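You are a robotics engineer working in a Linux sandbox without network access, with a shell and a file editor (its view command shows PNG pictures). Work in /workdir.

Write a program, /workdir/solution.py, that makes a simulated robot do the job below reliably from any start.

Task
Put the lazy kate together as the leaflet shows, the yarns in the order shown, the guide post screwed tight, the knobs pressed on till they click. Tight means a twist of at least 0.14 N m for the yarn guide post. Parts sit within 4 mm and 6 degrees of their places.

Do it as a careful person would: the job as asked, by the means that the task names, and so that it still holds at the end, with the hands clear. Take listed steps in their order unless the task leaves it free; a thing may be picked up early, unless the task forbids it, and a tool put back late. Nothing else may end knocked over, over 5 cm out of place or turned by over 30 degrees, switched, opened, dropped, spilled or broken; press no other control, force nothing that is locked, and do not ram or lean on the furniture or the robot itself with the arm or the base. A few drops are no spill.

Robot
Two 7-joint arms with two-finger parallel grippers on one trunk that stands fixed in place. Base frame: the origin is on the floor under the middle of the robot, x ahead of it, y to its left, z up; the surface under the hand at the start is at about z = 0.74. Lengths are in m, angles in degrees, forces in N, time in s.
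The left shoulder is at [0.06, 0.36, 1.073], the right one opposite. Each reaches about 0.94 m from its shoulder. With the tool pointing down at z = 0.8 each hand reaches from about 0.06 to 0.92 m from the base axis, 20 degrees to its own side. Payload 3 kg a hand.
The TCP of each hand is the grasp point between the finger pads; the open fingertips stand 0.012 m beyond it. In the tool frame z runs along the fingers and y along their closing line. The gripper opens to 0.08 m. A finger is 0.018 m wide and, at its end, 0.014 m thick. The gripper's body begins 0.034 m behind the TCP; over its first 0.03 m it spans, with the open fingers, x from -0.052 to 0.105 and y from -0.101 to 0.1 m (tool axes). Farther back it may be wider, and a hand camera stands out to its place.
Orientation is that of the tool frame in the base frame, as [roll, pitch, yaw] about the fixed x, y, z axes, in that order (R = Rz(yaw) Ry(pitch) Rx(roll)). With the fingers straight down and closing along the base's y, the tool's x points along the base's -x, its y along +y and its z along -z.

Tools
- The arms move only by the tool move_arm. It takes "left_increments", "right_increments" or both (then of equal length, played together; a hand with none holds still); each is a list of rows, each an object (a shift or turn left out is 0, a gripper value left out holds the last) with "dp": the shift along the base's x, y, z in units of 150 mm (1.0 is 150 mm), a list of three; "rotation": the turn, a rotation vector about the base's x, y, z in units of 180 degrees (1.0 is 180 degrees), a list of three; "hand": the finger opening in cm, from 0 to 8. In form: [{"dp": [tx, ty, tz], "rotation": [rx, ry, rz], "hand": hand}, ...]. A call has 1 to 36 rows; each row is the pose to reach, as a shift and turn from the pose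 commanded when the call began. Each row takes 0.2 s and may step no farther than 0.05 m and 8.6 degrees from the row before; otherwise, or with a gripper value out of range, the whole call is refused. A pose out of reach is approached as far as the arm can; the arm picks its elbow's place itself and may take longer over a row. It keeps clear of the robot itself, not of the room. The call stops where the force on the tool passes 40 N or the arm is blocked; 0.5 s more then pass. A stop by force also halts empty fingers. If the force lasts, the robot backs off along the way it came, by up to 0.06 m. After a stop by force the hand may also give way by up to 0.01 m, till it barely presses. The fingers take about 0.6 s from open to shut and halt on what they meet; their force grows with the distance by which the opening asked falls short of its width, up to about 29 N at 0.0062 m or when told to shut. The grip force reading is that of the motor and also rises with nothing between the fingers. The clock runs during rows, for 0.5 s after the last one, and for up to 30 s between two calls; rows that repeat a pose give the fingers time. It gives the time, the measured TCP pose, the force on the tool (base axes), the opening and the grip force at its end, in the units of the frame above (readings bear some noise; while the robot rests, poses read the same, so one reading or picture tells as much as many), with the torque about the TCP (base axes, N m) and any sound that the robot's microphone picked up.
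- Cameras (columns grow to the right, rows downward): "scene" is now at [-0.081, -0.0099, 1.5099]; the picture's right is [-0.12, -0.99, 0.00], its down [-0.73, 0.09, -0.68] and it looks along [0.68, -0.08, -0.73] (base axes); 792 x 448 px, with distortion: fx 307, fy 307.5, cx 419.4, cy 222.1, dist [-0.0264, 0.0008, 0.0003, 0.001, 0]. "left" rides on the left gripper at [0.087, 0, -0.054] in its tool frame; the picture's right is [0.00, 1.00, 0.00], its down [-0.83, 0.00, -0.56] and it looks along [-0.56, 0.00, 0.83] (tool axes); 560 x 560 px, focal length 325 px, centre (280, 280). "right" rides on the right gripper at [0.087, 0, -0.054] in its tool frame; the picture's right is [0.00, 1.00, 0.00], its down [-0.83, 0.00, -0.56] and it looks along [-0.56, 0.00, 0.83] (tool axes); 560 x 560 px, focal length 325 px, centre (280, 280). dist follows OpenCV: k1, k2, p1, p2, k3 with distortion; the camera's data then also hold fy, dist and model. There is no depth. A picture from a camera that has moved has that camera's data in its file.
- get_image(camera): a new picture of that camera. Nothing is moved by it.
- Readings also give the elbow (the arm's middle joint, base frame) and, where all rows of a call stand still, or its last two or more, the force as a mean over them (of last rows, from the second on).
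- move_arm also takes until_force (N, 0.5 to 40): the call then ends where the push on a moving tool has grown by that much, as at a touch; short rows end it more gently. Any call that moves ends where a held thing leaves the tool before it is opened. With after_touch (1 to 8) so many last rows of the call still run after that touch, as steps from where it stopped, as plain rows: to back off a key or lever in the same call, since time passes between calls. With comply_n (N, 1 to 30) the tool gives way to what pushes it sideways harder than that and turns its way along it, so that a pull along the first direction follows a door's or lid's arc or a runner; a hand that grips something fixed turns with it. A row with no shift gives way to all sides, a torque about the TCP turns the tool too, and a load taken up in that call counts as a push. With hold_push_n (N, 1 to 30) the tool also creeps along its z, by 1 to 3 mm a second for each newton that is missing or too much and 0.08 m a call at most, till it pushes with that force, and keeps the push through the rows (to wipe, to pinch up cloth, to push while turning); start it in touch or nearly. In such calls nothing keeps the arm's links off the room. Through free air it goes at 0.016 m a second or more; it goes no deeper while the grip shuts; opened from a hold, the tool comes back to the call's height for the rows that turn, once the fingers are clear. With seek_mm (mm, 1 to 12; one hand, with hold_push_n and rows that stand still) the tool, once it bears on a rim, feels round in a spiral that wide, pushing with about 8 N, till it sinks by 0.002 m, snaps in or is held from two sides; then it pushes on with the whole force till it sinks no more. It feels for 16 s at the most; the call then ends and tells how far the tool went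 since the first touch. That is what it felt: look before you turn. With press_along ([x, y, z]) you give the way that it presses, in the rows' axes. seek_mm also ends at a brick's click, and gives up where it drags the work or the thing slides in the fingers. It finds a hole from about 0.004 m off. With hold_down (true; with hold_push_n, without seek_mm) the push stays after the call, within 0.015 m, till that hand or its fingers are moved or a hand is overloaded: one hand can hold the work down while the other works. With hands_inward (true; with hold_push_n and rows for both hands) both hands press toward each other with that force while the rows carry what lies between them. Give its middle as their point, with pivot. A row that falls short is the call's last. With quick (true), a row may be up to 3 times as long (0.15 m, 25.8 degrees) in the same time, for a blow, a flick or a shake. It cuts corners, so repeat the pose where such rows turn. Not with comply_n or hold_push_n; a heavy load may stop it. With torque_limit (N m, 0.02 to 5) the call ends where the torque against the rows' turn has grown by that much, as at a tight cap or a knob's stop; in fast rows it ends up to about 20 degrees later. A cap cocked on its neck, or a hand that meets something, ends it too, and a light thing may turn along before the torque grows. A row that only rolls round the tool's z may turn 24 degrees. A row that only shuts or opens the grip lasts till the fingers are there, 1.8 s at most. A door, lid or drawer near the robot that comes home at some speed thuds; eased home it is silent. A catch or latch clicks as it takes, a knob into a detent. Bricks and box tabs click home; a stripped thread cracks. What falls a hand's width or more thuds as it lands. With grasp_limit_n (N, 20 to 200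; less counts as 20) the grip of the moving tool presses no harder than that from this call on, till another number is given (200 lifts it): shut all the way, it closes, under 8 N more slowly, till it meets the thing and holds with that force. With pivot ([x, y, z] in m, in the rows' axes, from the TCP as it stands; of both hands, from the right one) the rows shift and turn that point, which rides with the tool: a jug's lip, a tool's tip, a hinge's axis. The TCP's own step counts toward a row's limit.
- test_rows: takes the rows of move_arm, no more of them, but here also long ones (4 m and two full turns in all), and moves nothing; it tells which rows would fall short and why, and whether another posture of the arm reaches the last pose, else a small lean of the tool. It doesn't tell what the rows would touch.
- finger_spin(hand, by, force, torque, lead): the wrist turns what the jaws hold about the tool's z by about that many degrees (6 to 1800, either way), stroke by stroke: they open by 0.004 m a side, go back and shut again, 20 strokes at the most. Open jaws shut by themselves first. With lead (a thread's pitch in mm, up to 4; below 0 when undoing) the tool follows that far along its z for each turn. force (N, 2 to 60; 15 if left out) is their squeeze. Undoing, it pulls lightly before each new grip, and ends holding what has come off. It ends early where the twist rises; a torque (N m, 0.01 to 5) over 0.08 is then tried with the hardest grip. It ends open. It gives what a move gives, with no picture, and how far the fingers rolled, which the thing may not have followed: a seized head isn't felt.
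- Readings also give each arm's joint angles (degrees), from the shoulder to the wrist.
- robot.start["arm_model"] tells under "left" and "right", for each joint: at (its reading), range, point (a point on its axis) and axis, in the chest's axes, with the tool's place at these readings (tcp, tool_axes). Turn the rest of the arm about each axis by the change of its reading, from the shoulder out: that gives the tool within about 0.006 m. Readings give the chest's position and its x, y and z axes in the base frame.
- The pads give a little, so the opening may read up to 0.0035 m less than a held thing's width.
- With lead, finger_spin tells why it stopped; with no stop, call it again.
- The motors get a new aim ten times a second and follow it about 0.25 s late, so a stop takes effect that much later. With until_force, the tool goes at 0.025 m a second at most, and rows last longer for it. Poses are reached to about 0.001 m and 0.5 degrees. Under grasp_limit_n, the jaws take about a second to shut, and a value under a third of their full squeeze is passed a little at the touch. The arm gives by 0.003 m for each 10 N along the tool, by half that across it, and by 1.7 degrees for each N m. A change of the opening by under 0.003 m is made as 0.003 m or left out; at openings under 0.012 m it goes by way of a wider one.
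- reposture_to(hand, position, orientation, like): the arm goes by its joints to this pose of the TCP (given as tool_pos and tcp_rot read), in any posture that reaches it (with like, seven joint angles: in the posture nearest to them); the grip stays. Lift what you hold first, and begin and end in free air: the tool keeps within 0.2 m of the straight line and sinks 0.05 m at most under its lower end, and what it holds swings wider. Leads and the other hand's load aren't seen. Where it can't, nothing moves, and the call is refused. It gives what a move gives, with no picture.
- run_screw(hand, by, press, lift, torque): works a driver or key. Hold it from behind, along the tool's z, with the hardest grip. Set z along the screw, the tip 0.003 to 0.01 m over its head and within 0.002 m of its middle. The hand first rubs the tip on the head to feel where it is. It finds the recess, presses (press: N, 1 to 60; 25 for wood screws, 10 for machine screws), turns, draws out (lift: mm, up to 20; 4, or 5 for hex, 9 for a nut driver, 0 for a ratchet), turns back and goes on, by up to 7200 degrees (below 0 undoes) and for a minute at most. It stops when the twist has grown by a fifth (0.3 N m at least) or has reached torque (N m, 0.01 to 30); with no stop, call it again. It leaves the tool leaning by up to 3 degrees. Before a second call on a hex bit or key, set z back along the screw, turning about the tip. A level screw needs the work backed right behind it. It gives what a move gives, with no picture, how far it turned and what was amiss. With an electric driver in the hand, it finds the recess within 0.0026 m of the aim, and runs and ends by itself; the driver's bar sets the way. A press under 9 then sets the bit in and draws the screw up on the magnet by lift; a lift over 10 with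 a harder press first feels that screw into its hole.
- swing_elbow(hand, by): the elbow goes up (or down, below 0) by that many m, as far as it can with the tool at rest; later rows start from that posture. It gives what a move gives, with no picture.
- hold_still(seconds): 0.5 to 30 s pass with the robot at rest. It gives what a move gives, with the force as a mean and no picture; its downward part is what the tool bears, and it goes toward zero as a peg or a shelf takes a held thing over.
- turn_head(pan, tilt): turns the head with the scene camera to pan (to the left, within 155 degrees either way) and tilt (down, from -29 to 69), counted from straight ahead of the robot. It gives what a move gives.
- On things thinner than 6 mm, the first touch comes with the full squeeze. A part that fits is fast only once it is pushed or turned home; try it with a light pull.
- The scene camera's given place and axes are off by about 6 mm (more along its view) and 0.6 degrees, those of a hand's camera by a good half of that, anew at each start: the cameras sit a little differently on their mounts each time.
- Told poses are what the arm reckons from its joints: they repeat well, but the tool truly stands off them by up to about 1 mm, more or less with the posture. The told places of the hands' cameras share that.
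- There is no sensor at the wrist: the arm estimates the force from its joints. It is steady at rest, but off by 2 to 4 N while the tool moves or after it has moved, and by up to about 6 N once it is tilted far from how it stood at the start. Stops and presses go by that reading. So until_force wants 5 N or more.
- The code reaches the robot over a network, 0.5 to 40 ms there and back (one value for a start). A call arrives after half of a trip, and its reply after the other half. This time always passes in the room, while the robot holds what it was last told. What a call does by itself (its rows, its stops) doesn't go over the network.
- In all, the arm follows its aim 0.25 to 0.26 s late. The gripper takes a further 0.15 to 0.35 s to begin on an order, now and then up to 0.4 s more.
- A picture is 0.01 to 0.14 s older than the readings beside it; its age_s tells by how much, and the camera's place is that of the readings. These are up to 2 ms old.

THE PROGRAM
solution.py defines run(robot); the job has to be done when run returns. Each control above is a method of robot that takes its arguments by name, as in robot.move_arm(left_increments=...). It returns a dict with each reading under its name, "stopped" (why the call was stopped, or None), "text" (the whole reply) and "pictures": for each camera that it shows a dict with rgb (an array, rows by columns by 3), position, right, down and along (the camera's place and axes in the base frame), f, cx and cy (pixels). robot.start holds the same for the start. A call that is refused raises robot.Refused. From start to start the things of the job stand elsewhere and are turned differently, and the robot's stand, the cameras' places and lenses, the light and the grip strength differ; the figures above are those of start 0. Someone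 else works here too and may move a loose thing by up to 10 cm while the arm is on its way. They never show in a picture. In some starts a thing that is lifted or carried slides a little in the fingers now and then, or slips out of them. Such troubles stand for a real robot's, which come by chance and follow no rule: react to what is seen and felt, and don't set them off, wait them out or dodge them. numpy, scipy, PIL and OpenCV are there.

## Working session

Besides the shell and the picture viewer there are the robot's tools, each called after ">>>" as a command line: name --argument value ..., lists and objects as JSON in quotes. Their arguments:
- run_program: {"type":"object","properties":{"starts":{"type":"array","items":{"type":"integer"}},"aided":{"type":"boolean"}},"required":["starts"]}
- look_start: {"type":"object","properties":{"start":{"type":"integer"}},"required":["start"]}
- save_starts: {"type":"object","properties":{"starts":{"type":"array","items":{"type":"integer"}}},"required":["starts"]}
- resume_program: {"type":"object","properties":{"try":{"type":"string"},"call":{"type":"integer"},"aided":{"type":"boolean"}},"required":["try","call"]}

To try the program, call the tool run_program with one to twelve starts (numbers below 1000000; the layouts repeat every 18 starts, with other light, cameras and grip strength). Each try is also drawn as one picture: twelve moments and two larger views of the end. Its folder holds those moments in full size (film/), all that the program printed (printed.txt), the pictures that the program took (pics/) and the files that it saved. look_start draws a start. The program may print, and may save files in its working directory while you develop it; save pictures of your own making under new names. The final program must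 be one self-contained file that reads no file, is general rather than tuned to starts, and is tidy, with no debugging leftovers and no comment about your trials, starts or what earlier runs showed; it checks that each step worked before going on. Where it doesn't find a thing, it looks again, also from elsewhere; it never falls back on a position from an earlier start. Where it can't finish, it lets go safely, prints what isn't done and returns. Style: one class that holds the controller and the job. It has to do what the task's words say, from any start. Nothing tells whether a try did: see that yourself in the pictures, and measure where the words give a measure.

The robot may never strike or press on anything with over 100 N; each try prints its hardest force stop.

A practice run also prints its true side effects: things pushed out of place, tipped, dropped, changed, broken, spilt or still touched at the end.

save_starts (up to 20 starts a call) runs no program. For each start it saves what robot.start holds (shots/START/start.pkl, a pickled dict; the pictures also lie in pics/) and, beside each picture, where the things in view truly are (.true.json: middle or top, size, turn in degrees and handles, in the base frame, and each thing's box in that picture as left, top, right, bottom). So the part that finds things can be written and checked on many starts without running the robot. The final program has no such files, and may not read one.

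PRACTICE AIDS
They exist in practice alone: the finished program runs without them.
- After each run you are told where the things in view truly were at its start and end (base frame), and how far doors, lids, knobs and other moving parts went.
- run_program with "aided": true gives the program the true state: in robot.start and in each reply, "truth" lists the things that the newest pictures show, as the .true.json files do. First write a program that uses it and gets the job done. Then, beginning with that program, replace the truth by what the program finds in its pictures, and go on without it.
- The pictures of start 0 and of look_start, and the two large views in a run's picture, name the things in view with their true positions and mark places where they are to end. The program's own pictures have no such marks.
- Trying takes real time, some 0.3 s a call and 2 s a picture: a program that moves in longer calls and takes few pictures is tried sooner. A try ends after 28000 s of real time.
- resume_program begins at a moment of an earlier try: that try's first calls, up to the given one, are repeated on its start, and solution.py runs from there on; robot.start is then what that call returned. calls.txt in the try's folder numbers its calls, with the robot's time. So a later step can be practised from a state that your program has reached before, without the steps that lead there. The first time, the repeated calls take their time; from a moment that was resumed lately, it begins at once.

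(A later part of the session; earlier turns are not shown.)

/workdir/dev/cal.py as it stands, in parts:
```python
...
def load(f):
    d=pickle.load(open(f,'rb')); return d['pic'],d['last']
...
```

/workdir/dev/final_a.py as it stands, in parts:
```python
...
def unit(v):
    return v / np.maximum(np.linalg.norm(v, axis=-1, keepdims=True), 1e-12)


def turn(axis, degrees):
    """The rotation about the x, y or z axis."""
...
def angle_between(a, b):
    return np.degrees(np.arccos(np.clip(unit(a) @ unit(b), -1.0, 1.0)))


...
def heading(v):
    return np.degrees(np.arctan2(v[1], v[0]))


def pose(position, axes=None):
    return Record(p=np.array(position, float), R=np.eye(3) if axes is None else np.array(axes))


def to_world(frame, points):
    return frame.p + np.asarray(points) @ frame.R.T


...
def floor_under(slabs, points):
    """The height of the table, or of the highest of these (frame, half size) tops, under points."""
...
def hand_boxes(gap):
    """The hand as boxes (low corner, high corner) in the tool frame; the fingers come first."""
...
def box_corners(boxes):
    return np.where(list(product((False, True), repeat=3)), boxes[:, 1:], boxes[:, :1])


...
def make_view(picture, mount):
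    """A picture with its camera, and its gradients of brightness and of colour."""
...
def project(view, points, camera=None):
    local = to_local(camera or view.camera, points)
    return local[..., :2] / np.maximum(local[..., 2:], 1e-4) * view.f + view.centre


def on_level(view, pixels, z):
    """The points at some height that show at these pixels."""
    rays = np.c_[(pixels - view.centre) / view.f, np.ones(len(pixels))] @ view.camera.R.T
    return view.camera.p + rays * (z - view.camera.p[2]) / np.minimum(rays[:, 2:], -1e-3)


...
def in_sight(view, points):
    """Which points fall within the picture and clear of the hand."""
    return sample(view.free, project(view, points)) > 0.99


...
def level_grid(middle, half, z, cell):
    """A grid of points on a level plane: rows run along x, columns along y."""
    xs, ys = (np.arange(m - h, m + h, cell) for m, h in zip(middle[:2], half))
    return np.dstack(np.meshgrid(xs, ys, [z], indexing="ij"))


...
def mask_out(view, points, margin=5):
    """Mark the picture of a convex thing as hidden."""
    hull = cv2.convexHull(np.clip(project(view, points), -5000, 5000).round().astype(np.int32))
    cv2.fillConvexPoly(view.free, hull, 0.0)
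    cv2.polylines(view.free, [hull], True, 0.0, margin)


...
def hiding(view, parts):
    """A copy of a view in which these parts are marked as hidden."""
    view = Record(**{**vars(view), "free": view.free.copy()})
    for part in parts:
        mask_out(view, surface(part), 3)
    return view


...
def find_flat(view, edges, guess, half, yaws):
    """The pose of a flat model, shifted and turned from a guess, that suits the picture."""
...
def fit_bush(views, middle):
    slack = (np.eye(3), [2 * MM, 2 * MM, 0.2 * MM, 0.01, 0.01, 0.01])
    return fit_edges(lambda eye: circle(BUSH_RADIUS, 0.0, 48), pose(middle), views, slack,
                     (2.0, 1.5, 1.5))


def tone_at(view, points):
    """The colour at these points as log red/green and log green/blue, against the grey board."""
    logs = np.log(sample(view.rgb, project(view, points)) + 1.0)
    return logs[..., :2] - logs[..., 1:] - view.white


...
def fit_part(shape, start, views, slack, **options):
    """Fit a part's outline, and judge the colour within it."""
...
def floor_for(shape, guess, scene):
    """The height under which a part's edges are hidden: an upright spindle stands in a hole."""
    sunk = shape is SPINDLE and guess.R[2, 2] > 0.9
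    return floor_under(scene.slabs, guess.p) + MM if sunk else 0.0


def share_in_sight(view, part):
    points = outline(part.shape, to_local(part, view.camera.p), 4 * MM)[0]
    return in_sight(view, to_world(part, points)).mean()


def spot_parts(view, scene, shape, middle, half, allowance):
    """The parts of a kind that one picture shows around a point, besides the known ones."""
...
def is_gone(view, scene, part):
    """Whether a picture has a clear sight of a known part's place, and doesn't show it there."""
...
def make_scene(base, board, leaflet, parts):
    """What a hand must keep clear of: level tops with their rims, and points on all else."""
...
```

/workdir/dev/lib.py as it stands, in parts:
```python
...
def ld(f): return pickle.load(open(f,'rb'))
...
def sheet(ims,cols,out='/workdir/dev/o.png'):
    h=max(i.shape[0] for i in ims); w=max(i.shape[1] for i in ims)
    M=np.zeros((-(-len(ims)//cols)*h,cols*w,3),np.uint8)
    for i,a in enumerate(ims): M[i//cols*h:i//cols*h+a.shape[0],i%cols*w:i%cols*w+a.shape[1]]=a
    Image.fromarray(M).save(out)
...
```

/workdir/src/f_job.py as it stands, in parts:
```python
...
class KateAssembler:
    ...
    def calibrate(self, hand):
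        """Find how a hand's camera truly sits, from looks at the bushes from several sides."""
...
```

```bash
cd /workdir; cat src/c_view.py; cat src/a_head.py
```

```text
# ---------------------------------------------------------------------------- pictures
def remounted(told, mount):
    """A camera's pose, corrected by a shift and a rotation vector in its own axes."""
    return pose(to_world(told, mount[:3]), told.R @ Rotation.from_rotvec(mount[3:]).as_matrix())


def make_view(picture, mount):
    """A picture with its camera, and its gradients of brightness and of colour."""
    u, _, vt = np.linalg.svd(np.c_[picture["right"], picture["down"], picture["along"]])
    told = pose(picture["position"], u @ vt)
    rgb = np.asarray(picture["rgb"], np.float32)
    smooth = cv2.GaussianBlur(rgb, (0, 0), 0.8)
    grey = smooth.mean(axis=2)
    logs = np.log(cv2.GaussianBlur(rgb, (0, 0), 1.1) + 12.0)
    channels = np.dstack([grey, logs[..., 0] - logs[..., 1], logs[..., 1] - logs[..., 2]])
    gain = np.dstack([1.0 / (cv2.GaussianBlur(grey, (0, 0), 4.0) + 20.0),
                      np.full_like(grey, 2.0), np.full_like(grey, 1.5)])
    gx, gy = (cv2.Sobel(channels, cv2.CV_32F, *d, ksize=3, scale=0.125) * gain
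              for d in ((1, 0), (0, 1)))
    return Record(told=told, camera=remounted(told, mount), f=picture["f"], rgb=smooth,
                  centre=np.array([picture["cx"], picture["cy"]]), gx=gx, gy=gy,
                  free=np.ones(grey.shape, np.float32), maps=None, white=np.zeros(2))


def project(view, points, camera=None):
    local = to_local(camera or view.camera, points)
    return local[..., :2] / np.maximum(local[..., 2:], 1e-4) * view.f + view.centre


def on_level(view, pixels, z):
    """The points at some height that show at these pixels."""
    rays = np.c_[(pixels - view.centre) / view.f, np.ones(len(pixels))] @ view.camera.R.T
    return view.camera.p + rays * (z - view.camera.p[2]) / np.minimum(rays[:, 2:], -1e-3)


def sample(image, pixels, outside=0.0):
    """Bilinear samples of an image at an array of pixels."""
    flat = pixels.reshape(-1, 2).astype(np.float32)
    padded = np.zeros((-(-max(len(flat), 1) // 1024) * 1024, 2), np.float32)
    padded[:len(flat)] = flat
    values = cv2.remap(image, padded.reshape(-1, 1024, 2), None, cv2.INTER_LINEAR,
                       borderValue=(outside,) * 4)
    return values.reshape(len(padded), -1)[:len(flat)].reshape(pixels.shape[:-1] + image.shape[2:])


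def in_sight(view, points):
    """Which points fall within the picture and clear of the hand."""
    return sample(view.free, project(view, points)) > 0.99


def image_edges(view, points, tangents):
    """Pixels and unit normals of edges in the picture."""
    pixels = project(view, points)
    along = unit(project(view, points + 0.2 * MM * tangents) - pixels)
    return pixels, np.stack([along[..., 1], -along[..., 0]], axis=-1)


def edge_strength(view, pixels, normals):
    """How well the picture shows an edge with these normals at these pixels, from 0 to 1."""
    gx, gy = sample(view.gx, pixels), sample(view.gy, pixels)
    across = ((gx * normals[..., :1] + gy * normals[..., 1:]) ** 2).sum(axis=-1)
    along = (gx * gx + gy * gy).sum(axis=-1) - across
    size = np.sqrt(np.maximum(across - 2.0 * along, 0.0))
    return size / (size + 0.035)


def fit_edges(edges_of, start, views, slack, reaches=(5.0, 3.0, 2.0, 1.5, 1.5), prior=None,
              floor=-np.inf):
    """Move a model until its edges lie on those of the pictures.

    edges_of(eye) gives the model's edges in its own frame. slack is how far it may be expected to
    be from the prior pose: along, then about, the columns of slack's frame (m and degrees).
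    Edges lower than floor are taken as hidden.
    """
    prior = prior or start
    now = pose(start.p, start.R)
    frame, spread = slack
    both = np.kron(np.eye(2), frame)
    stiffness = both @ np.diag(np.r_[spread[:3], np.radians(spread[3:])] ** -2.0) @ both.T
    for reach in reaches:
        rows, gaps, weights = [np.zeros((0, 6))], [np.zeros(0)], [np.zeros(0)]
        for view in views:
            points, tangents = edges_of(to_local(now, view.camera.p))
            points, tangents = to_world(now, points), tangents @ now.R.T
            seen = in_sight(view, points) & (points[:, 2] > floor)
            points, tangents = points[seen], tangents[seen]
            pixels, normals = image_edges(view, points, tangents)
            offsets = np.arange(-1.6 * reach - 0.5, 1.6 * reach + 0.6, 0.5)
            strength = edge_strength(view, pixels[:, None] + offsets[:, None] * normals[:, None],
                                     normals[:, None])
            left, middle, right = strength[:, :-2], strength[:, 1:-1], strength[:, 2:]
            merit = middle * np.exp(-0.5 * (offsets[1:-1] / reach) ** 2)
            merit[(middle < left) | (middle < right)] = 0.0
            best = (np.arange(len(points)), merit.argmax(axis=1))
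            bend = np.maximum(2 * middle[best] - left[best] - right[best], 1e-6)
            gaps.append(offsets[1:-1][best[1]]
                        + np.clip(0.25 * (right[best] - left[best]) / bend, -0.25, 0.25))
            weights.append(np.where(merit[best] > 0, middle[best], 0.0) ** 2)
            local = to_local(view.camera, points)
            pull = np.c_[normals, -(normals * local[:, :2]).sum(axis=1) / local[:, 2]]
            pull = pull @ view.camera.R.T * view.f / local[:, 2:]
            rows.append(np.c_[pull, np.cross(points - now.p, pull)])
        rows, gaps, weights = np.vstack(rows), np.concatenate(gaps), np.concatenate(weights)
        astray = np.r_[now.p - prior.p, Rotation.from_matrix(now.R @ prior.R.T).as_rotvec()]
        step = np.zeros(6)
        for scale in np.geomspace(reach, max(0.6, reach / 3), 4):
            trust = weights / (1 + ((gaps - rows @ step) / scale) ** 2) ** 2
            step = np.linalg.solve(rows.T * trust @ rows + stiffness,
                                   rows.T @ (trust * gaps) - stiffness @ astray)
        now = pose(now.p + step[:3], Rotation.from_rotvec(step[3:]).as_matrix() @ now.R)
    now.count = len(gaps)
    agreement = np.sqrt(weights) * np.exp(-0.5 * ((gaps - rows @ step) / 0.7) ** 2)
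    now.score = agreement.sum() / max(len(gaps), 15)
    return now


def level_grid(middle, half, z, cell):
    """A grid of points on a level plane: rows run along x, columns along y."""
    xs, ys = (np.arange(m - h, m + h, cell) for m, h in zip(middle[:2], half))
    return np.dstack(np.meshgrid(xs, ys, [z], indexing="ij"))


def peaks(score, floor, size, most):
    """Indices of the highest local maxima of a map."""
    found = np.argwhere((score == maximum_filter(score, size)) & (score > floor))
    return [tuple(i) for i in found[np.argsort(-score[tuple(found.T)])][:most]]


def calibrate(views, pixels, base):
    """The camera's correction and the base's pose that explain the bushes in several views."""
    def misses(x):
        bushes = to_world(pose(x[6:9], turn("z", x[9])), BUSHES)
        errors = [project(view, bushes, remounted(view.told, x[:6])) - seen
                  for view, seen in zip(views, pixels)]
        return np.r_[np.ravel(errors), 0.2 * x[:3] / (4 * MM), 0.2 * x[3:6] / np.radians(0.5)]

    start = np.r_[np.zeros(6), base.p, heading(base.R[:, 0])]
    fit = least_squares(misses, start, loss="soft_l1", f_scale=0.5, x_scale=[MM] * 9 + [1.0])
    return fit.x[:6], pose(fit.x[6:9], turn("z", fit.x[9])), np.sqrt(np.mean(fit.fun ** 2))


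def mask_out(view, points, margin=5):
    """Mark the picture of a convex thing as hidden."""
    hull = cv2.convexHull(np.clip(project(view, points), -5000, 5000).round().astype(np.int32))
    cv2.fillConvexPoly(view.free, hull, 0.0)
    cv2.polylines(view.free, [hull], True, 0.0, margin)


def carried(hand, view):
    """The part in a hand, if there is one, where it was when a picture was taken."""
    return [placed(hand.held.shape, compose(view.tool, hand.held))] if hand.held else []


def hiding(view, parts):
    """A copy of a view in which these parts are marked as hidden."""
    view = Record(**{**vars(view), "free": view.free.copy()})
    for part in parts:
        mask_out(view, surface(part), 3)
    return view
"""Assemble a lazy kate: guide post, spindles, cork pads, yarn bobbins and end knobs.

Each hand camera is calibrated on the brass bushes of the base. All loose parts are solids of
revolution, and are measured by fitting their outlines to the edges in the pictures, on the table
as well as in the fingers. Lengths are in m and angles in degrees unless a name says otherwise.
"""
from itertools import chain, combinations, islice, product
from types import SimpleNamespace as Record

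import cv2
import numpy as np
from scipy.ndimage import maximum_filter
from scipy.optimize import least_squares
from scipy.spatial.transform import Rotation

MM = 0.001
UP = np.array([0.0, 0.0, 1.0])
TABLE_Z = 0.74

# ---------------------------------------------------------------------------- the kit
# Base, board and leaflet have their origins in the middle of their faces. x leads away from the
# stud, away from the robot and up the page; y leads to the left.
BASE_HALF = np.array([70.0, 150.0]) * MM
BASE_HEIGHT = 29.5 * MM
BUSHES = np.array([[22.0, 95.0, 0.0], [22.0, 0.0, 0.0], [22.0, -95.0, 0.0]]) * MM
BUSH_RADIUS = 9 * MM
BUSH_DEPTH = 22 * MM
STUD = np.array([-48.0, 0.0, 0.0]) * MM
BOARD_HALF = np.array([155.0, 400.0]) * MM
BOARD_HEIGHT = 8 * MM
RACK_HALF = np.array([18.0, 80.0]) * MM
RACK_SLOTS = np.array([[90.0, 215.0, 26.0], [90.0, 270.0, 26.0], [90.0, 325.0, 26.0]]) * MM
LEAFLET_HALF = np.array([150.0, 210.0]) * MM
LEAFLET_SLOPE = 60.0
LEAFLET_YARNS = np.array([[-66.0, -29.0, 0.0], [-71.0, -52.5, 0.0], [-76.0, -76.0, 0.0]]) * MM
EYELET = Record(height=65.5 * MM, radius=7.8 * MM, wire=1.3 * MM)
THREAD_OVERRUN = 14.0       # how far past whole turns the post goes, from its first thread to tight


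def solid(name, profile, length, width, grip, **facts):
    """A kind of part, from the (radius, height) corners of its outline, listed from its foot.

    length is from foot to top, width is what the fingers span, and grip is the height at which
    they take it from the top and from the side; all are given in mm. rests are the ways its axis
    may point at rest. tone is its colour (see tone_at) on the (radius, height) rings in skin.
    crease is the least bend of its outline that shows as an edge, and slant is how far from its
    axis the fingers may point while it is put in its place. sure is the score of an outline from
    which on it is hardly ever mistaken.
    """
    corners = np.array(profile, float) * MM
    run = np.roll(corners, -1, axis=0) - corners
    normals = np.c_[run[:, 1], -run[:, 0]] / np.linalg.norm(run, axis=1)[:, None]
    cell = 0.25 * MM
    size = np.ceil(corners.max(axis=0) / cell).astype(int) + 1
    section = np.zeros((size[1], size[0]), np.uint8)
    cv2.fillPoly(section, [np.round(corners / cell).astype(np.int32)], 1)
    return Record(name=name, corners=corners, normals=normals, section=section, cell=cell,
                  radius=corners[:, 0].max(), height=corners[:, 1].max(), length=length * MM,
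                  width=width * MM, grip=np.array(grip) * MM, **facts)


def leaning(lean, step, span=360):
    """Directions that lean so far from the vertical, in steps round the compass."""
    a, b = np.radians(lean), np.radians(np.arange(0, span, step))
    return list(np.c_[np.sin(a) * np.cos(b), np.sin(a) * np.sin(b), np.full(len(b), np.cos(a))])


POST = solid("guide post",
             [(3, 0), (13.8, 0), (13.8, 7.8), (9.2, 13.8), (9.2, 19.6), (13, 25.6), (13, 49.8),
              (8.4, 55), (0, 55), (0, 12), (3, 12)],
             length=55, width=26, grip=(44, 37), count=1, reversible=False, slant=15, crease=60,
             rests=[UP] + leaning(90, 12), sure=0.57, tone=(0.21, 0.36),
             skin=[(14.3, 4), (9.7, 17), (13.5, 30), (13.5, 45), (7, 55.5)])
SPINDLE = solid("spindle",
                [(0, 0), (4, 0), (5, 1), (5, 115), (3.4, 116), (2.7, 116), (2.7, 122.5),
                 (3.6, 124.6), (2.2, 127), (0, 127)],
                length=127, width=10, grip=(100, 85), count=3, reversible=False, slant=87,
                crease=60, rests=[UP], sure=0.36, tone=None, skin=[])
PAD = solid("cork pad", [(5.6, 0), (20.8, 0), (20.8, 7.5), (5.6, 7.5)],
            length=9, width=42, grip=(13.7, 9), count=3, reversible=True, slant=35, crease=60,
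            rests=[UP] + leaning(18, 90), sure=0.48, tone=(0.28, 0.41),
            skin=[(14, -0.5), (14, 8)])
BOBBIN = solid("bobbin",
               [(5.5, 0), (28, 0), (28, 7.3), (23.9, 7.3), (23.9, 70.4), (28, 70.4), (28, 77.7),
                (5.5, 77.7)],
               length=80, width=56, grip=(73, 75), count=3, reversible=True, slant=35, crease=60,
               rests=[UP] + leaning(13, 90) + leaning(90, 12, 180), sure=0.42, tone=(0.20, 0.34),
               skin=[(17, -0.5), (28.5, 3.6), (28.5, 74), (17, 78.2)])
KNOB = solid("knob",
             [(4, 0), (8.9, 0), (12.2, 2.8), (12.2, 13.8), (10.75, 18), (8.4, 20.5), (4.4, 22.2),
              (0, 22.2), (0, 13), (4, 13)],
             length=22.3, width=24.5, grip=(13.5, 10.5), count=3, reversible=False, slant=87,
             crease=30, rests=[UP, -UP] + leaning(90, 45), sure=0.44, tone=(0.25, 0.84),
             skin=[(7, -0.5), (12.7, 8), (7, 21.7)])


def seat(shape, name, index, place, foot, mouth, entry):
    """A part's place on the base.

    foot is the height in mm of its foot there, mouth that at which its foot meets the stud, bush
    or spindle, and entry is how far past the mouth it is sure to be on its way home.
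    """
    return Record(shape=shape, name=name, index=index, entry=entry * MM, travel=(mouth - foot) * MM,
                  middle=place + UP * (foot * MM + shape.length / 2), mouth=place + UP * mouth * MM)


SEATS = [seat(POST, "guide post", None, STUD, 0, 14, 6)] + [
    seat(shape, f"{side} {shape.name}", index, BUSHES[index], *heights)
    for shape, heights in ((SPINDLE, (-22, 0, 8)), (PAD, (0, 105, 18)), (BOBBIN, (9, 105, 30)),
                           (KNOB, (94, 105, 3)))
    for index, side in ((2, "right"), (1, "middle"), (0, "left"))]
```

```bash
cd /workdir; python3 -c "
exec(open('dev/lib.py').read())
ims=[np.array(Image.open(f'runs/026_start1009/pics/{n}.png').convert('RGB').resize((400,400))) for n in ['037_right','041_right','072_left','076_left','081_left','084_left','088_left','092_left','098_right']]
sheet(ims,3)"
```

```text
(no output)
```

View /workdir/dev/o.png

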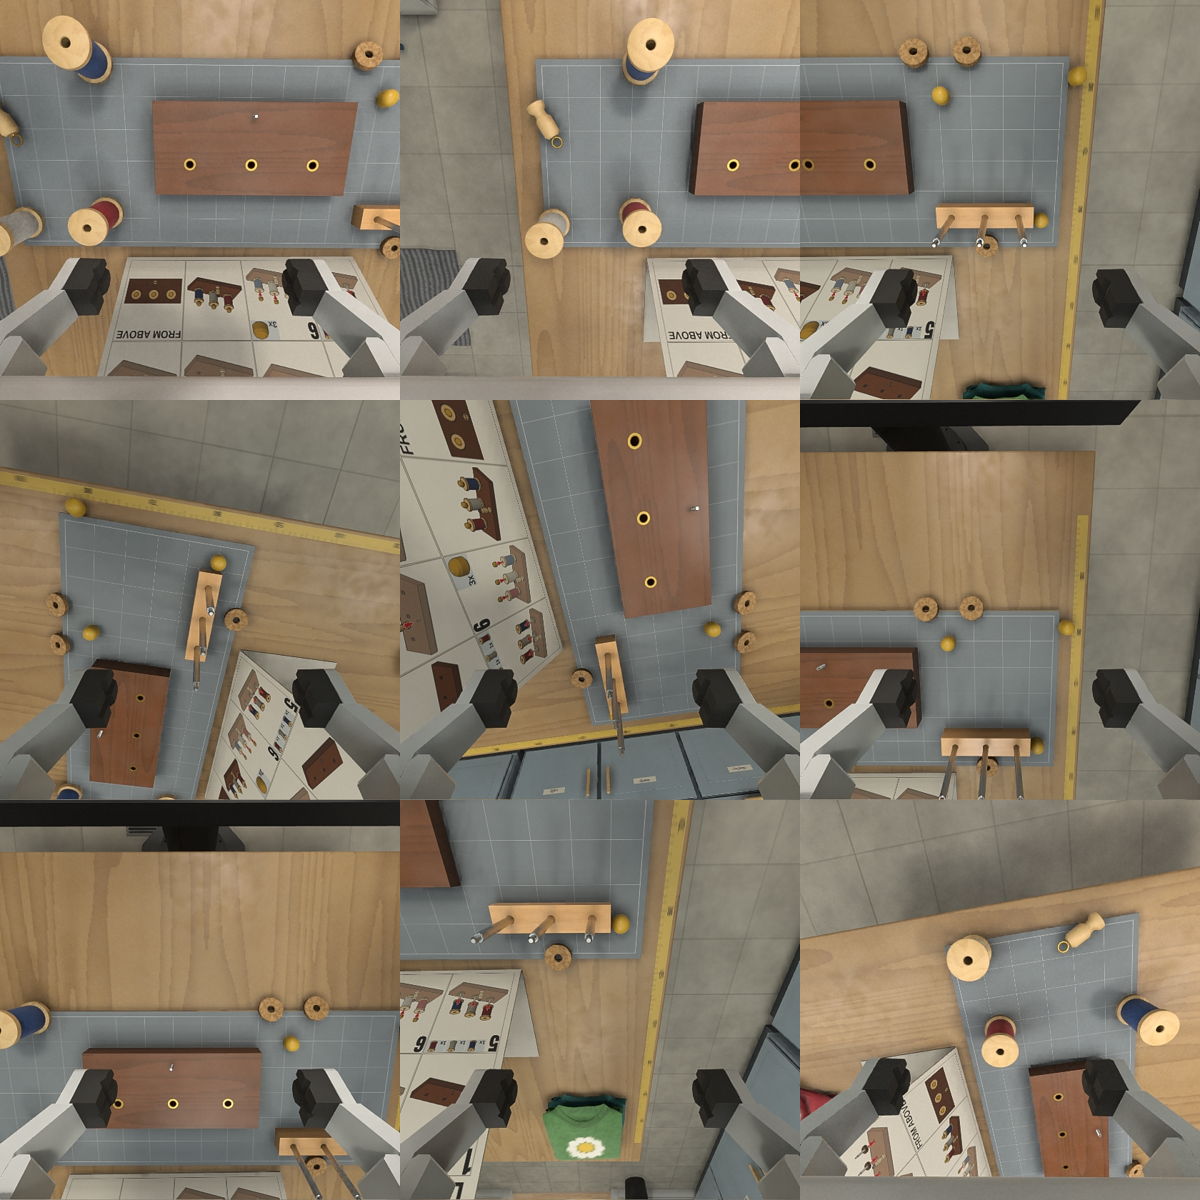

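```bash
cd /workdir; cat > dev/replay.py <<'EOF'
exec(open('/workdir/dev/lib.py').read())
CAMR=np.c_[[0,1,0],unit(np.array([-.83,0,-.56])),unit(np.array([-.56,0,.83]))]
def pic(run,n):
    f=glob.glob(f'/workdir/runs/{run}/pics/{n:03d}_[lr]*.json')[0]; j=json.load(open(f)); j['rgb']=np.array(Image.open(f[:-4]+'png').convert('RGB')); j['hand']='left' if 'left' in f else 'right'; return j
def pics(run): return sorted(int(os.path.basename(f)[:3]) for f in glob.glob(f'/workdir/runs/{run}/pics/*_[lr]*.json'))[2:]
def rv(run,n,M=None,W=None,gap=0.08):
    j=pic(run,n); v=make_view(j,(M or {}).get(j['hand'],np.zeros(6))); v.raw=j['rgb']; v.hand=j['hand']; v.n=n
    R=v.told.R@CAMR.T; v.tool=pose(v.told.p-R@LENS,R)
    if W and j['hand'] in W: v.white=W[j['hand']]
    for c in box_corners(hand_boxes(gap)[:5]): mask_out(v,to_world(v.tool,c))
    return v
def setup(run):
    f=f'/workdir/runs/{run}/setup.pk'
    if os.path.exists(f): return ld(f)
    P=pics(run); L=[n for n in P if pic(run,n)['hand']=='left']
    base=find_flat(rv(run,P[0]),base_edges,pose([.62,-.05,.7775]),(.18,.22),range(-36,37,3)); M={}
    for h,ns in (('right',P[1:7]),('left',L[:6])):
        vs,px=[],[]
        for n in ns:
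            v=rv(run,n); b=find_flat(v,base_edges,base,(.025,.025),range(-3,4)); bs=[fit_bush([v],x) for x in to_world(b,BUSHES)]
            if min(x.score for x in bs)>.35: vs.append(v); px.append(project(v,[x.p for x in bs]))
        M[h],base,e=calibrate(vs,px,base)
    g=pose(base.p-BASE_HEIGHT*UP); b=find_flat(rv(run,P[7],M),board_edges,g,(.14,.14),range(-6,7)); board=pose([*b.p[:2],g.p[2]],b.R)
    middle=to_world(board,[.27,0,0])*[1,1,0]; middle[2]=TABLE_Z+.15*np.sin(np.radians(60))+.004
    leaf=find_flat(rv(run,P[8],M),leaflet_edges,pose(middle,board.R@turn('y',-60)),(.1,.2),range(-12,13,2))
    sc=make_scene(base,board,leaf,[]); W={}
    for h,n in (('right',P[7]),('left',L[6])):
        v=rv(run,n,M); pts=to_world(board,level_grid((0,0),BOARD_HALF,0.,.005)).reshape(-1,3); bare=floor_under(sc.slabs,pts)<board.p[2]+MM
        W[h]=np.median(tone_at(v,pts[bare&in_sight(v,pts)]),axis=0)
    S=Record(base=pose(base.p,base.R),board=board,leaflet=pose(leaf.p,leaf.R),M=M,W=W,P=P,L=L); pickle.dump(S,open(f,'wb')); return S
def aim_of(v,z=.748): return on_level(v,np.array([v.centre]),z)[0]
def ds(p): return f"{p.shape.name} {np.round(p.p,3)} ax{np.round(p.R[:,2],2)} s{getattr(p,'score',0):.2f}/{getattr(p,'colour',0):.2f}"
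EOF
cat > dev/t20.py <<'EOF'
exec(open('/workdir/dev/replay.py').read())
run=sys.argv[1]; S=setup(run); print(S.board.p,heading(S.board.R[:,0]),to_world(S.board,RACK_SLOTS))
loose=[]
for n in [n for n in S.P if n>S.P[8] and n not in S.L[:6]][:int(sys.argv[2])]:
    v=rv(run,n,S.M,S.W); sc=make_scene(S.base,S.board,S.leaflet,loose); v=hiding(v,loose); m=aim_of(v); m[2]=TABLE_Z
    for shape in (BOBBIN,KNOB,PAD,SPINDLE,POST):
        if sum(p.shape is shape for p in loose)<shape.count:
            for p in spot_parts(v,make_scene(S.base,S.board,S.leaflet,loose),shape,m,(.28,.28),0): loose.append(p); print(n,ds(p))
    v=rv(run,n,S.M,S.W)
    slack = (np.eye(3), [4 * MM, 4 * MM, 3 * MM, 8.0, 8.0, 8.0]); o=[]
    for s in to_world(S.board,RACK_SLOTS):
        g=pose(s+UP*(.0635-.022)); p=fit_part(SPINDLE,g,[v],slack,reaches=(3.,2.,1.5),floor=floor_for(SPINDLE,g,sc)); o.append(f'{p.score:.2f} sh{share_in_sight(v,p):.1f} a{angle_between(UP,v.camera.p-p.p):.0f}')
    print('   ',n,o)
EOF
python3 dev/t20.py 026_start1009 14
```

```text
[ 0.64733065 -0.02184048  0.74814344] -0.3419445942937833 [[0.7386059  0.19263054 0.77406664]
 [0.73893414 0.24762955 0.77404135]
 [0.73926239 0.30262857 0.77401606]]
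37 bobbin [ 0.736 -0.264  0.787] ax[-0.03  0.04  1.  ] s0.65/0.85
37 bobbin [ 0.5   -0.261  0.787] ax[-0.    0.01  1.  ] s0.63/0.91
37 knob [0.55  0.182 0.759] ax[ 0.04 -1.   -0.07] s0.68/0.67
37 cork pad [0.49  0.148 0.75 ] ax[-0.36  0.01  0.93] s0.67/0.99
    37 ['0.68 sh0.4 a44', '0.00 sh0.1 a49', '0.00 sh0.0 a52']
41 bobbin [ 0.755 -0.405  0.787] ax[-0.02  0.02  1.  ] s0.63/0.93
41 guide post [ 0.581 -0.408  0.761] ax[ 0.87  0.49 -0.06] s0.72/0.91
    41 ['0.00 sh0.0 a58', '0.00 sh0.0 a61', '0.00 sh0.0 a63']
68 cork pad [0.484 0.227 0.75 ] ax[-0.31 -0.01  0.95] s0.67/0.96
68 cork pad [0.792 0.249 0.758] ax[0.08 0.02 1.  ] s0.53/0.74
68 spindle [0.736 0.253 0.815] ax[-0.01  0.    1.  ] s0.51/1.00
    68 ['0.23 sh1.0 a30', '0.25 sh1.0 a36', '0.21 sh0.6 a41']
72 knob [0.745 0.345 0.758] ax[-0.1  -0.08  0.99] s0.83/0.79
72 knob [0.519 0.389 0.753] ax[ 0.11 -0.99  0.1 ] s0.58/0.62
72 spindle [0.736 0.305 0.816] ax[0.02 0.01 1.  ] s0.48/1.00
72 spindle [0.737 0.194 0.815] ax[-0.05  0.03  1.  ] s0.62/1.00
    72 ['0.40 sh1.0 a26', '0.44 sh1.0 a22', '0.25 sh1.0 a22']
    76 ['0.38 sh1.0 a35', '0.48 sh1.0 a27', '0.39 sh1.0 a19']
    81 ['0.26 sh1.0 a36', '0.26 sh1.0 a42', '0.24 sh1.0 a47']
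    84 ['0.61 sh0.4 a46', '0.52 sh0.4 a46', '0.75 sh0.4 a46']
    88 ['0.63 sh0.5 a49', '0.34 sh0.2 a51', '0.00 sh0.0 a53']
    92 ['0.41 sh1.0 a26', '0.42 sh1.0 a19', '0.39 sh1.0 a13']
    98 ['0.00 sh0.0 a64', '0.00 sh0.0 a66', '0.00 sh0.0 a67']
    103 ['0.00 sh0.0 a34', '0.00 sh0.0 a40', '0.00 sh0.0 a45']
    106 ['0.00 sh0.0 a61', '0.00 sh0.0 a63', '0.00 sh0.0 a65']
    110 ['0.00 sh0.0 a52', '0.00 sh0.0 a54', '0.00 sh0.0 a56']
    113 ['0.00 sh0.0 a63', '0.00 sh0.0 a65', '0.00 sh0.0 a67']
```

View /workdir/runs/026_start1004/film.png

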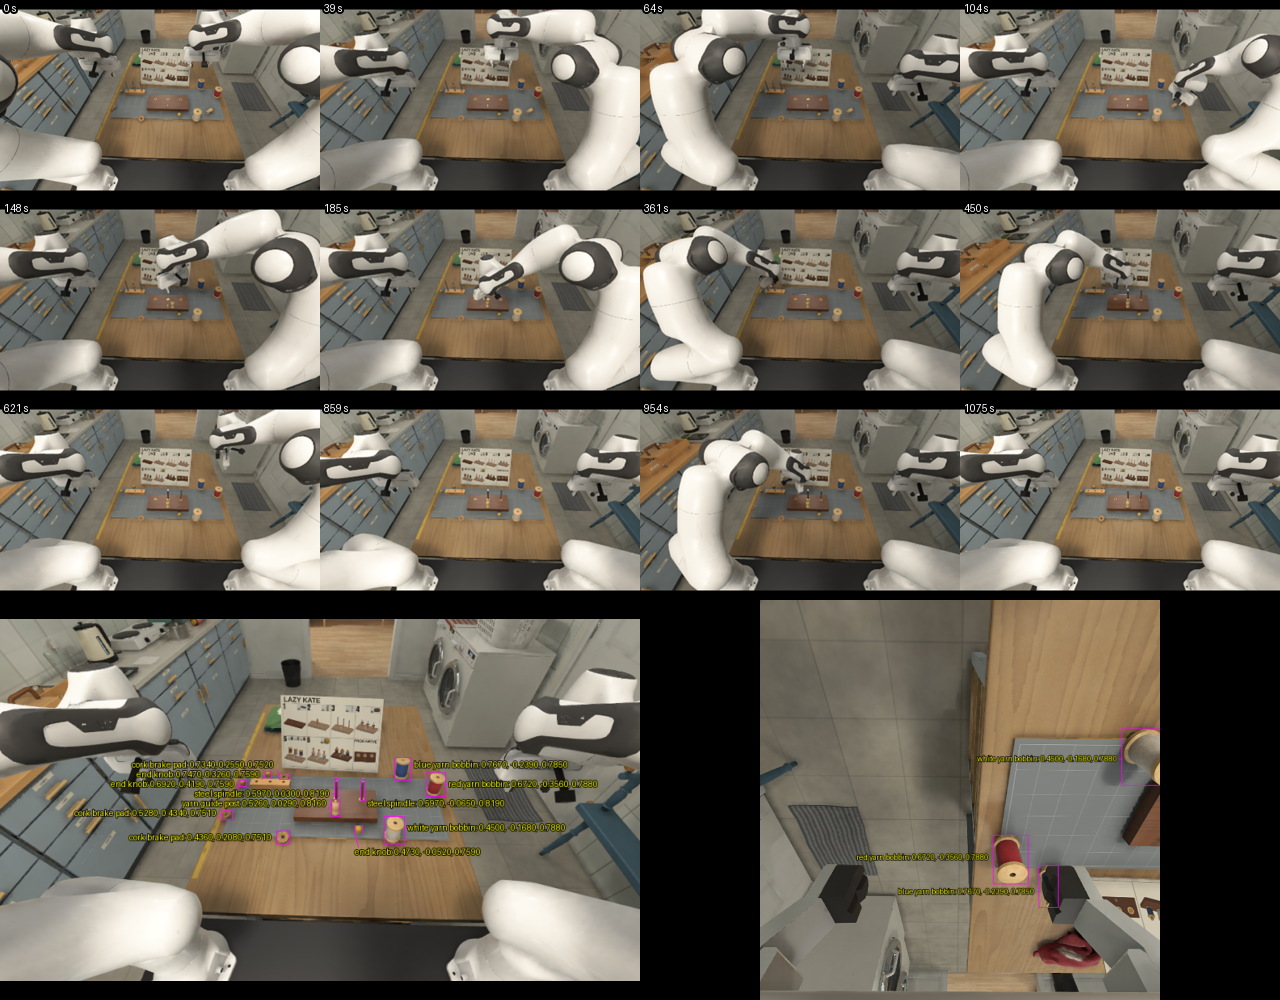

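```bash
cd /workdir; cat runs/026_start1004/printed.txt; ls runs/026_start1004/pics | grep png | tr '\n' ' '; wc -l runs/026_start1004/calls.txt
```

```text
Setback: the guide post isn't where it was seen
Setback: the guide post has slipped out of the fingers
The guide post is in its place.
Setback: the spindle has slipped out of the fingers
The right spindle is in its place.
The middle spindle is in its place.
Setback: the spindle had to be pushed clear
Setback: the spindle isn't where it was seen
Setback: the spindle isn't where it was seen
Setback: the spindle isn't where it was seen
Setback: the spindle isn't where it was seen
Setback: the spindle isn't where it was seen
Setback: no left spindle is found
Setback: the spindle isn't where it was seen
Setback: the spindle isn't where it was seen
Setback: the spindle isn't where it was seen
Setback: the spindle isn't where it was seen
Setback: the spindle isn't where it was seen
Giving up: too many setbacks
Not done: left spindle, right cork pad, middle cork pad, left cork pad, right bobbin, middle bobbin, left bobbin, right knob, middle knob, left knob
000_left.png 000_right.png 000_scene.png 005_right.png 009_right.png 013_right.png 016_right.png 019_right.png 023_right.png 026_right.png 030_right.png 033_right.png 037_right.png 041_right.png 047_left.png 051_left.png 054_left.png 057_left.png 061_left.png 064_left.png 068_left.png 071_left.png 078_right.png 084_right.png 089_right.png 094_right.png 100_right.png 106_right.png 111_right.png 118_right.png 126_right.png 129_right.png 132_right.png 142_right.png 145_right.png 148_right.png 152_right.png 156_right.png 162_right.png 164_right.png 175_right.png 178_right.png 191_right.png 194_right.png 201_left.png 204_left.png 207_left.png 219_left.png 222_left.png 225_left.png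 228_left.png 238_left.png 240_left.png 249_left.png 252_left.png 255_left.png 258_left.png 262_left.png 270_left.png 272_left.png 281_left.png 284_left.png 288_left.png 293_left.png 300_left.png 305_left.png 318_left.png 322_left.png 329_left.png 334_left.png 339_left.png 342_left.png 346_left.png 349_left.png 352_left.png 355_left.png 360_left.png 363_left.png 367_left.png 370_left.png 373_left.png 377_left.png 383_left.png 388_left.png 395_left.png 399_left.png 402_left.png 405_left.png 408_left.png 411_left.png 416_right.png 419_right.png 423_right.png 427_right.png 430_right.png 433_right.png 436_right.png 441_left.png 444_left.png 447_left.png 452_left.png 455_left.png 458_left.png 461_left.png 464_left.png 467_left.png 470_left.png 475_right.png 478_right.png 482_right.png 486_right.png 489_right.png 492_right.png 495_right.png 500_left.png 504_left.png 507_left.png 510_left.png 514_left.png 517_left.png 520_left.png 525_right.png 528_right.png 531_right.png 535_right.png 538_right.png 541_right.png 544_right.png 551_left.png 555_left.png 558_left.png 561_left.png 564_left.png 567_left.png 570_left.png 573_left.png 577_left.png 580_left.png 584_left.png 587_left.png 590_left.png 593_left.png 598_right.png 601_right.png 604_right.png 608_right.png 611_right.png 614_right.png 617_right.png 623_left.png 627_left.png 630_left.png 633_left.png 636_left.png 639_left.png 642_left.png 647_right.png 650_right.png 653_right.png 657_right.png 661_right.png 664_right.png 667_right.png 673_left.png 677_left.png 680_left.png 683_left.png 686_left.png 689_left.png 693_left.png 699_left.png 705_left.png 711_left.png 716_left.png 719_left.png 722_left.png 725_left.png 728_left.png 732_left.png 738_left.png 743_left.png 750_left.png 754_left.png 757_left.png 760_left.png 763_left.png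 766_left.png 769_left.png 772_left.png 776_left.png 779_left.png 782_left.png 785_left.png 789_left.png 793_left.png 744 runs/026_start1004/calls.txt
```

```bash
cd /workdir; python3 -c "
exec(open('dev/replay.py').read())
ims=[txt(cv2.resize(pic('026_start1004',n)['rgb'],(350,350),interpolation=cv2.INTER_AREA),str(n)) for n in [207,219,222,225,288,293,300,305,318,322,329,334,339,342,346,349]]
sheet(ims,4)"
```

```text
(no output)
```

View /workdir/dev/o.png

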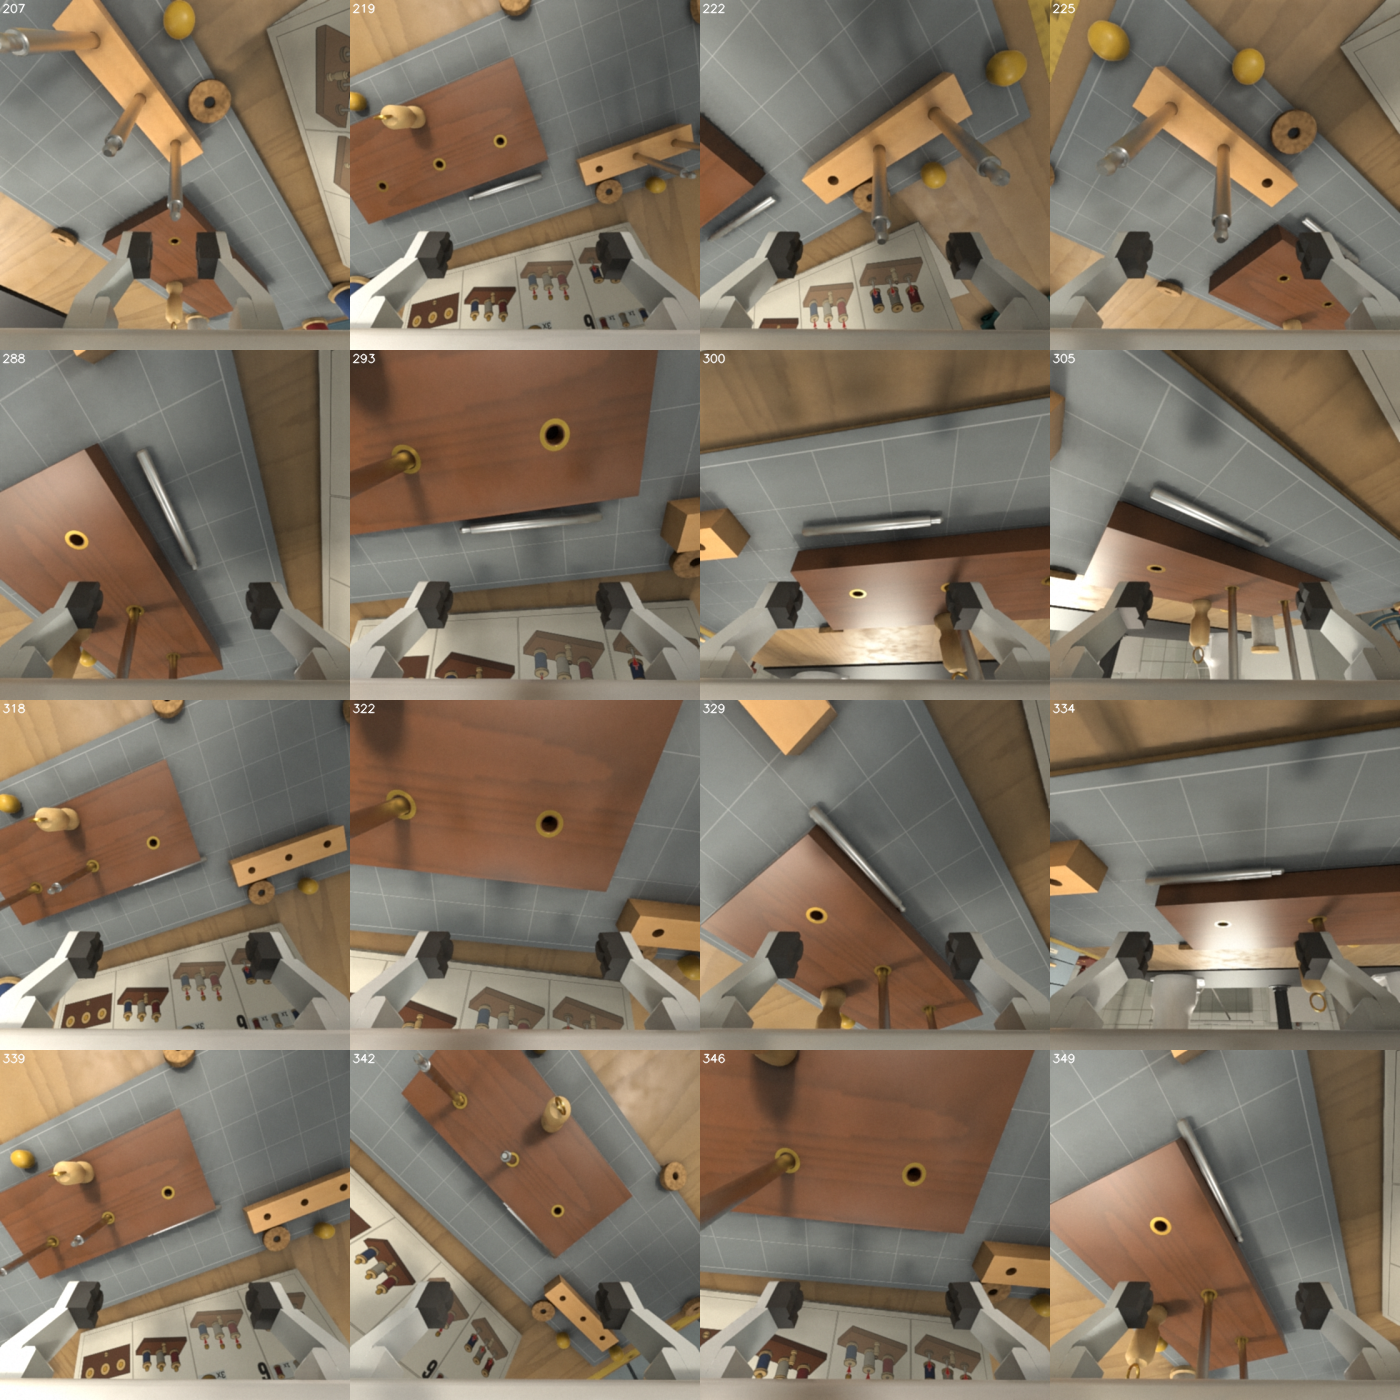

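```bash
cd /workdir; cat > dev/t20.py <<'EOF'
exec(open('/workdir/dev/replay.py').read())
run=sys.argv[1]; S=setup(run)
loose=[]
looks=[(l,-1) for l in FIRST_LOOKS]+[(l,1) for l in FIRST_LOOKS]+[(l,1) for l in FURTHER_LOOKS]+[(l,-1) for l in FURTHER_LOOKS]
for n,(l,sd) in zip([n for n in S.P if n>S.P[8] and n not in S.L[:6]],looks):
    v=rv(run,n,S.M,S.W); sc=make_scene(S.base,S.board,S.leaflet,loose); 
    keep=[p for p in loose if not is_gone(v,sc,p)]
    for p in loose:
        if not any(p is k for k in keep): print(n,'gone',ds(p))
    loose=keep
    v=hiding(v,loose); m=to_world(S.board,[l[0],l[1]*sd,0]); m[2]=TABLE_Z
    for shape in (BOBBIN,KNOB,PAD,SPINDLE,POST):
        if sum(p.shape is shape for p in loose)<shape.count:
            for p in spot_parts(v,make_scene(S.base,S.board,S.leaflet,loose),shape,m,(.28,.28),0): loose.append(p); print(n,ds(p))
    if len(loose)>=13: break
EOF
python3 dev/t20.py 026_start1009; sed -n 60,100p runs/026_start1009/calls.txt | grep -c get_image
```

```text
37 bobbin [ 0.734 -0.262  0.79 ] ax[-0.01  0.01  1.  ] s0.65/0.84
37 bobbin [ 0.5   -0.261  0.787] ax[-0.    0.01  1.  ] s0.63/0.91
37 cork pad [0.49  0.148 0.75 ] ax[-0.36  0.01  0.93] s0.67/0.99
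41 bobbin [ 0.754 -0.404  0.787] ax[-0.01  0.01  1.  ] s0.63/0.93
41 guide post [ 0.581 -0.408  0.761] ax[ 0.87  0.49 -0.05] s0.71/0.91
68 knob [0.546 0.184 0.76 ] ax[ 0.01 -1.    0.01] s0.58/0.61
68 cork pad [0.484 0.227 0.75 ] ax[-0.31 -0.01  0.95] s0.67/0.96
68 cork pad [0.792 0.248 0.758] ax[0.08 0.02 1.  ] s0.53/0.74
68 spindle [0.735 0.251 0.815] ax[-0.02 -0.02  1.  ] s0.56/1.00
68 spindle [0.73  0.297 0.816] ax[-0.   -0.02  1.  ] s0.38/1.00
72 knob [0.745 0.345 0.758] ax[-0.11 -0.08  0.99] s0.83/0.79
72 knob [0.519 0.39  0.752] ax[ 0.65 -0.75  0.09] s0.60/0.56
72 spindle [0.737 0.194 0.815] ax[-0.05  0.03  1.  ] s0.62/1.00
72 spindle [0.724 0.302 0.837] ax[-0.02  0.02  1.  ] s0.39/1.00
12
```

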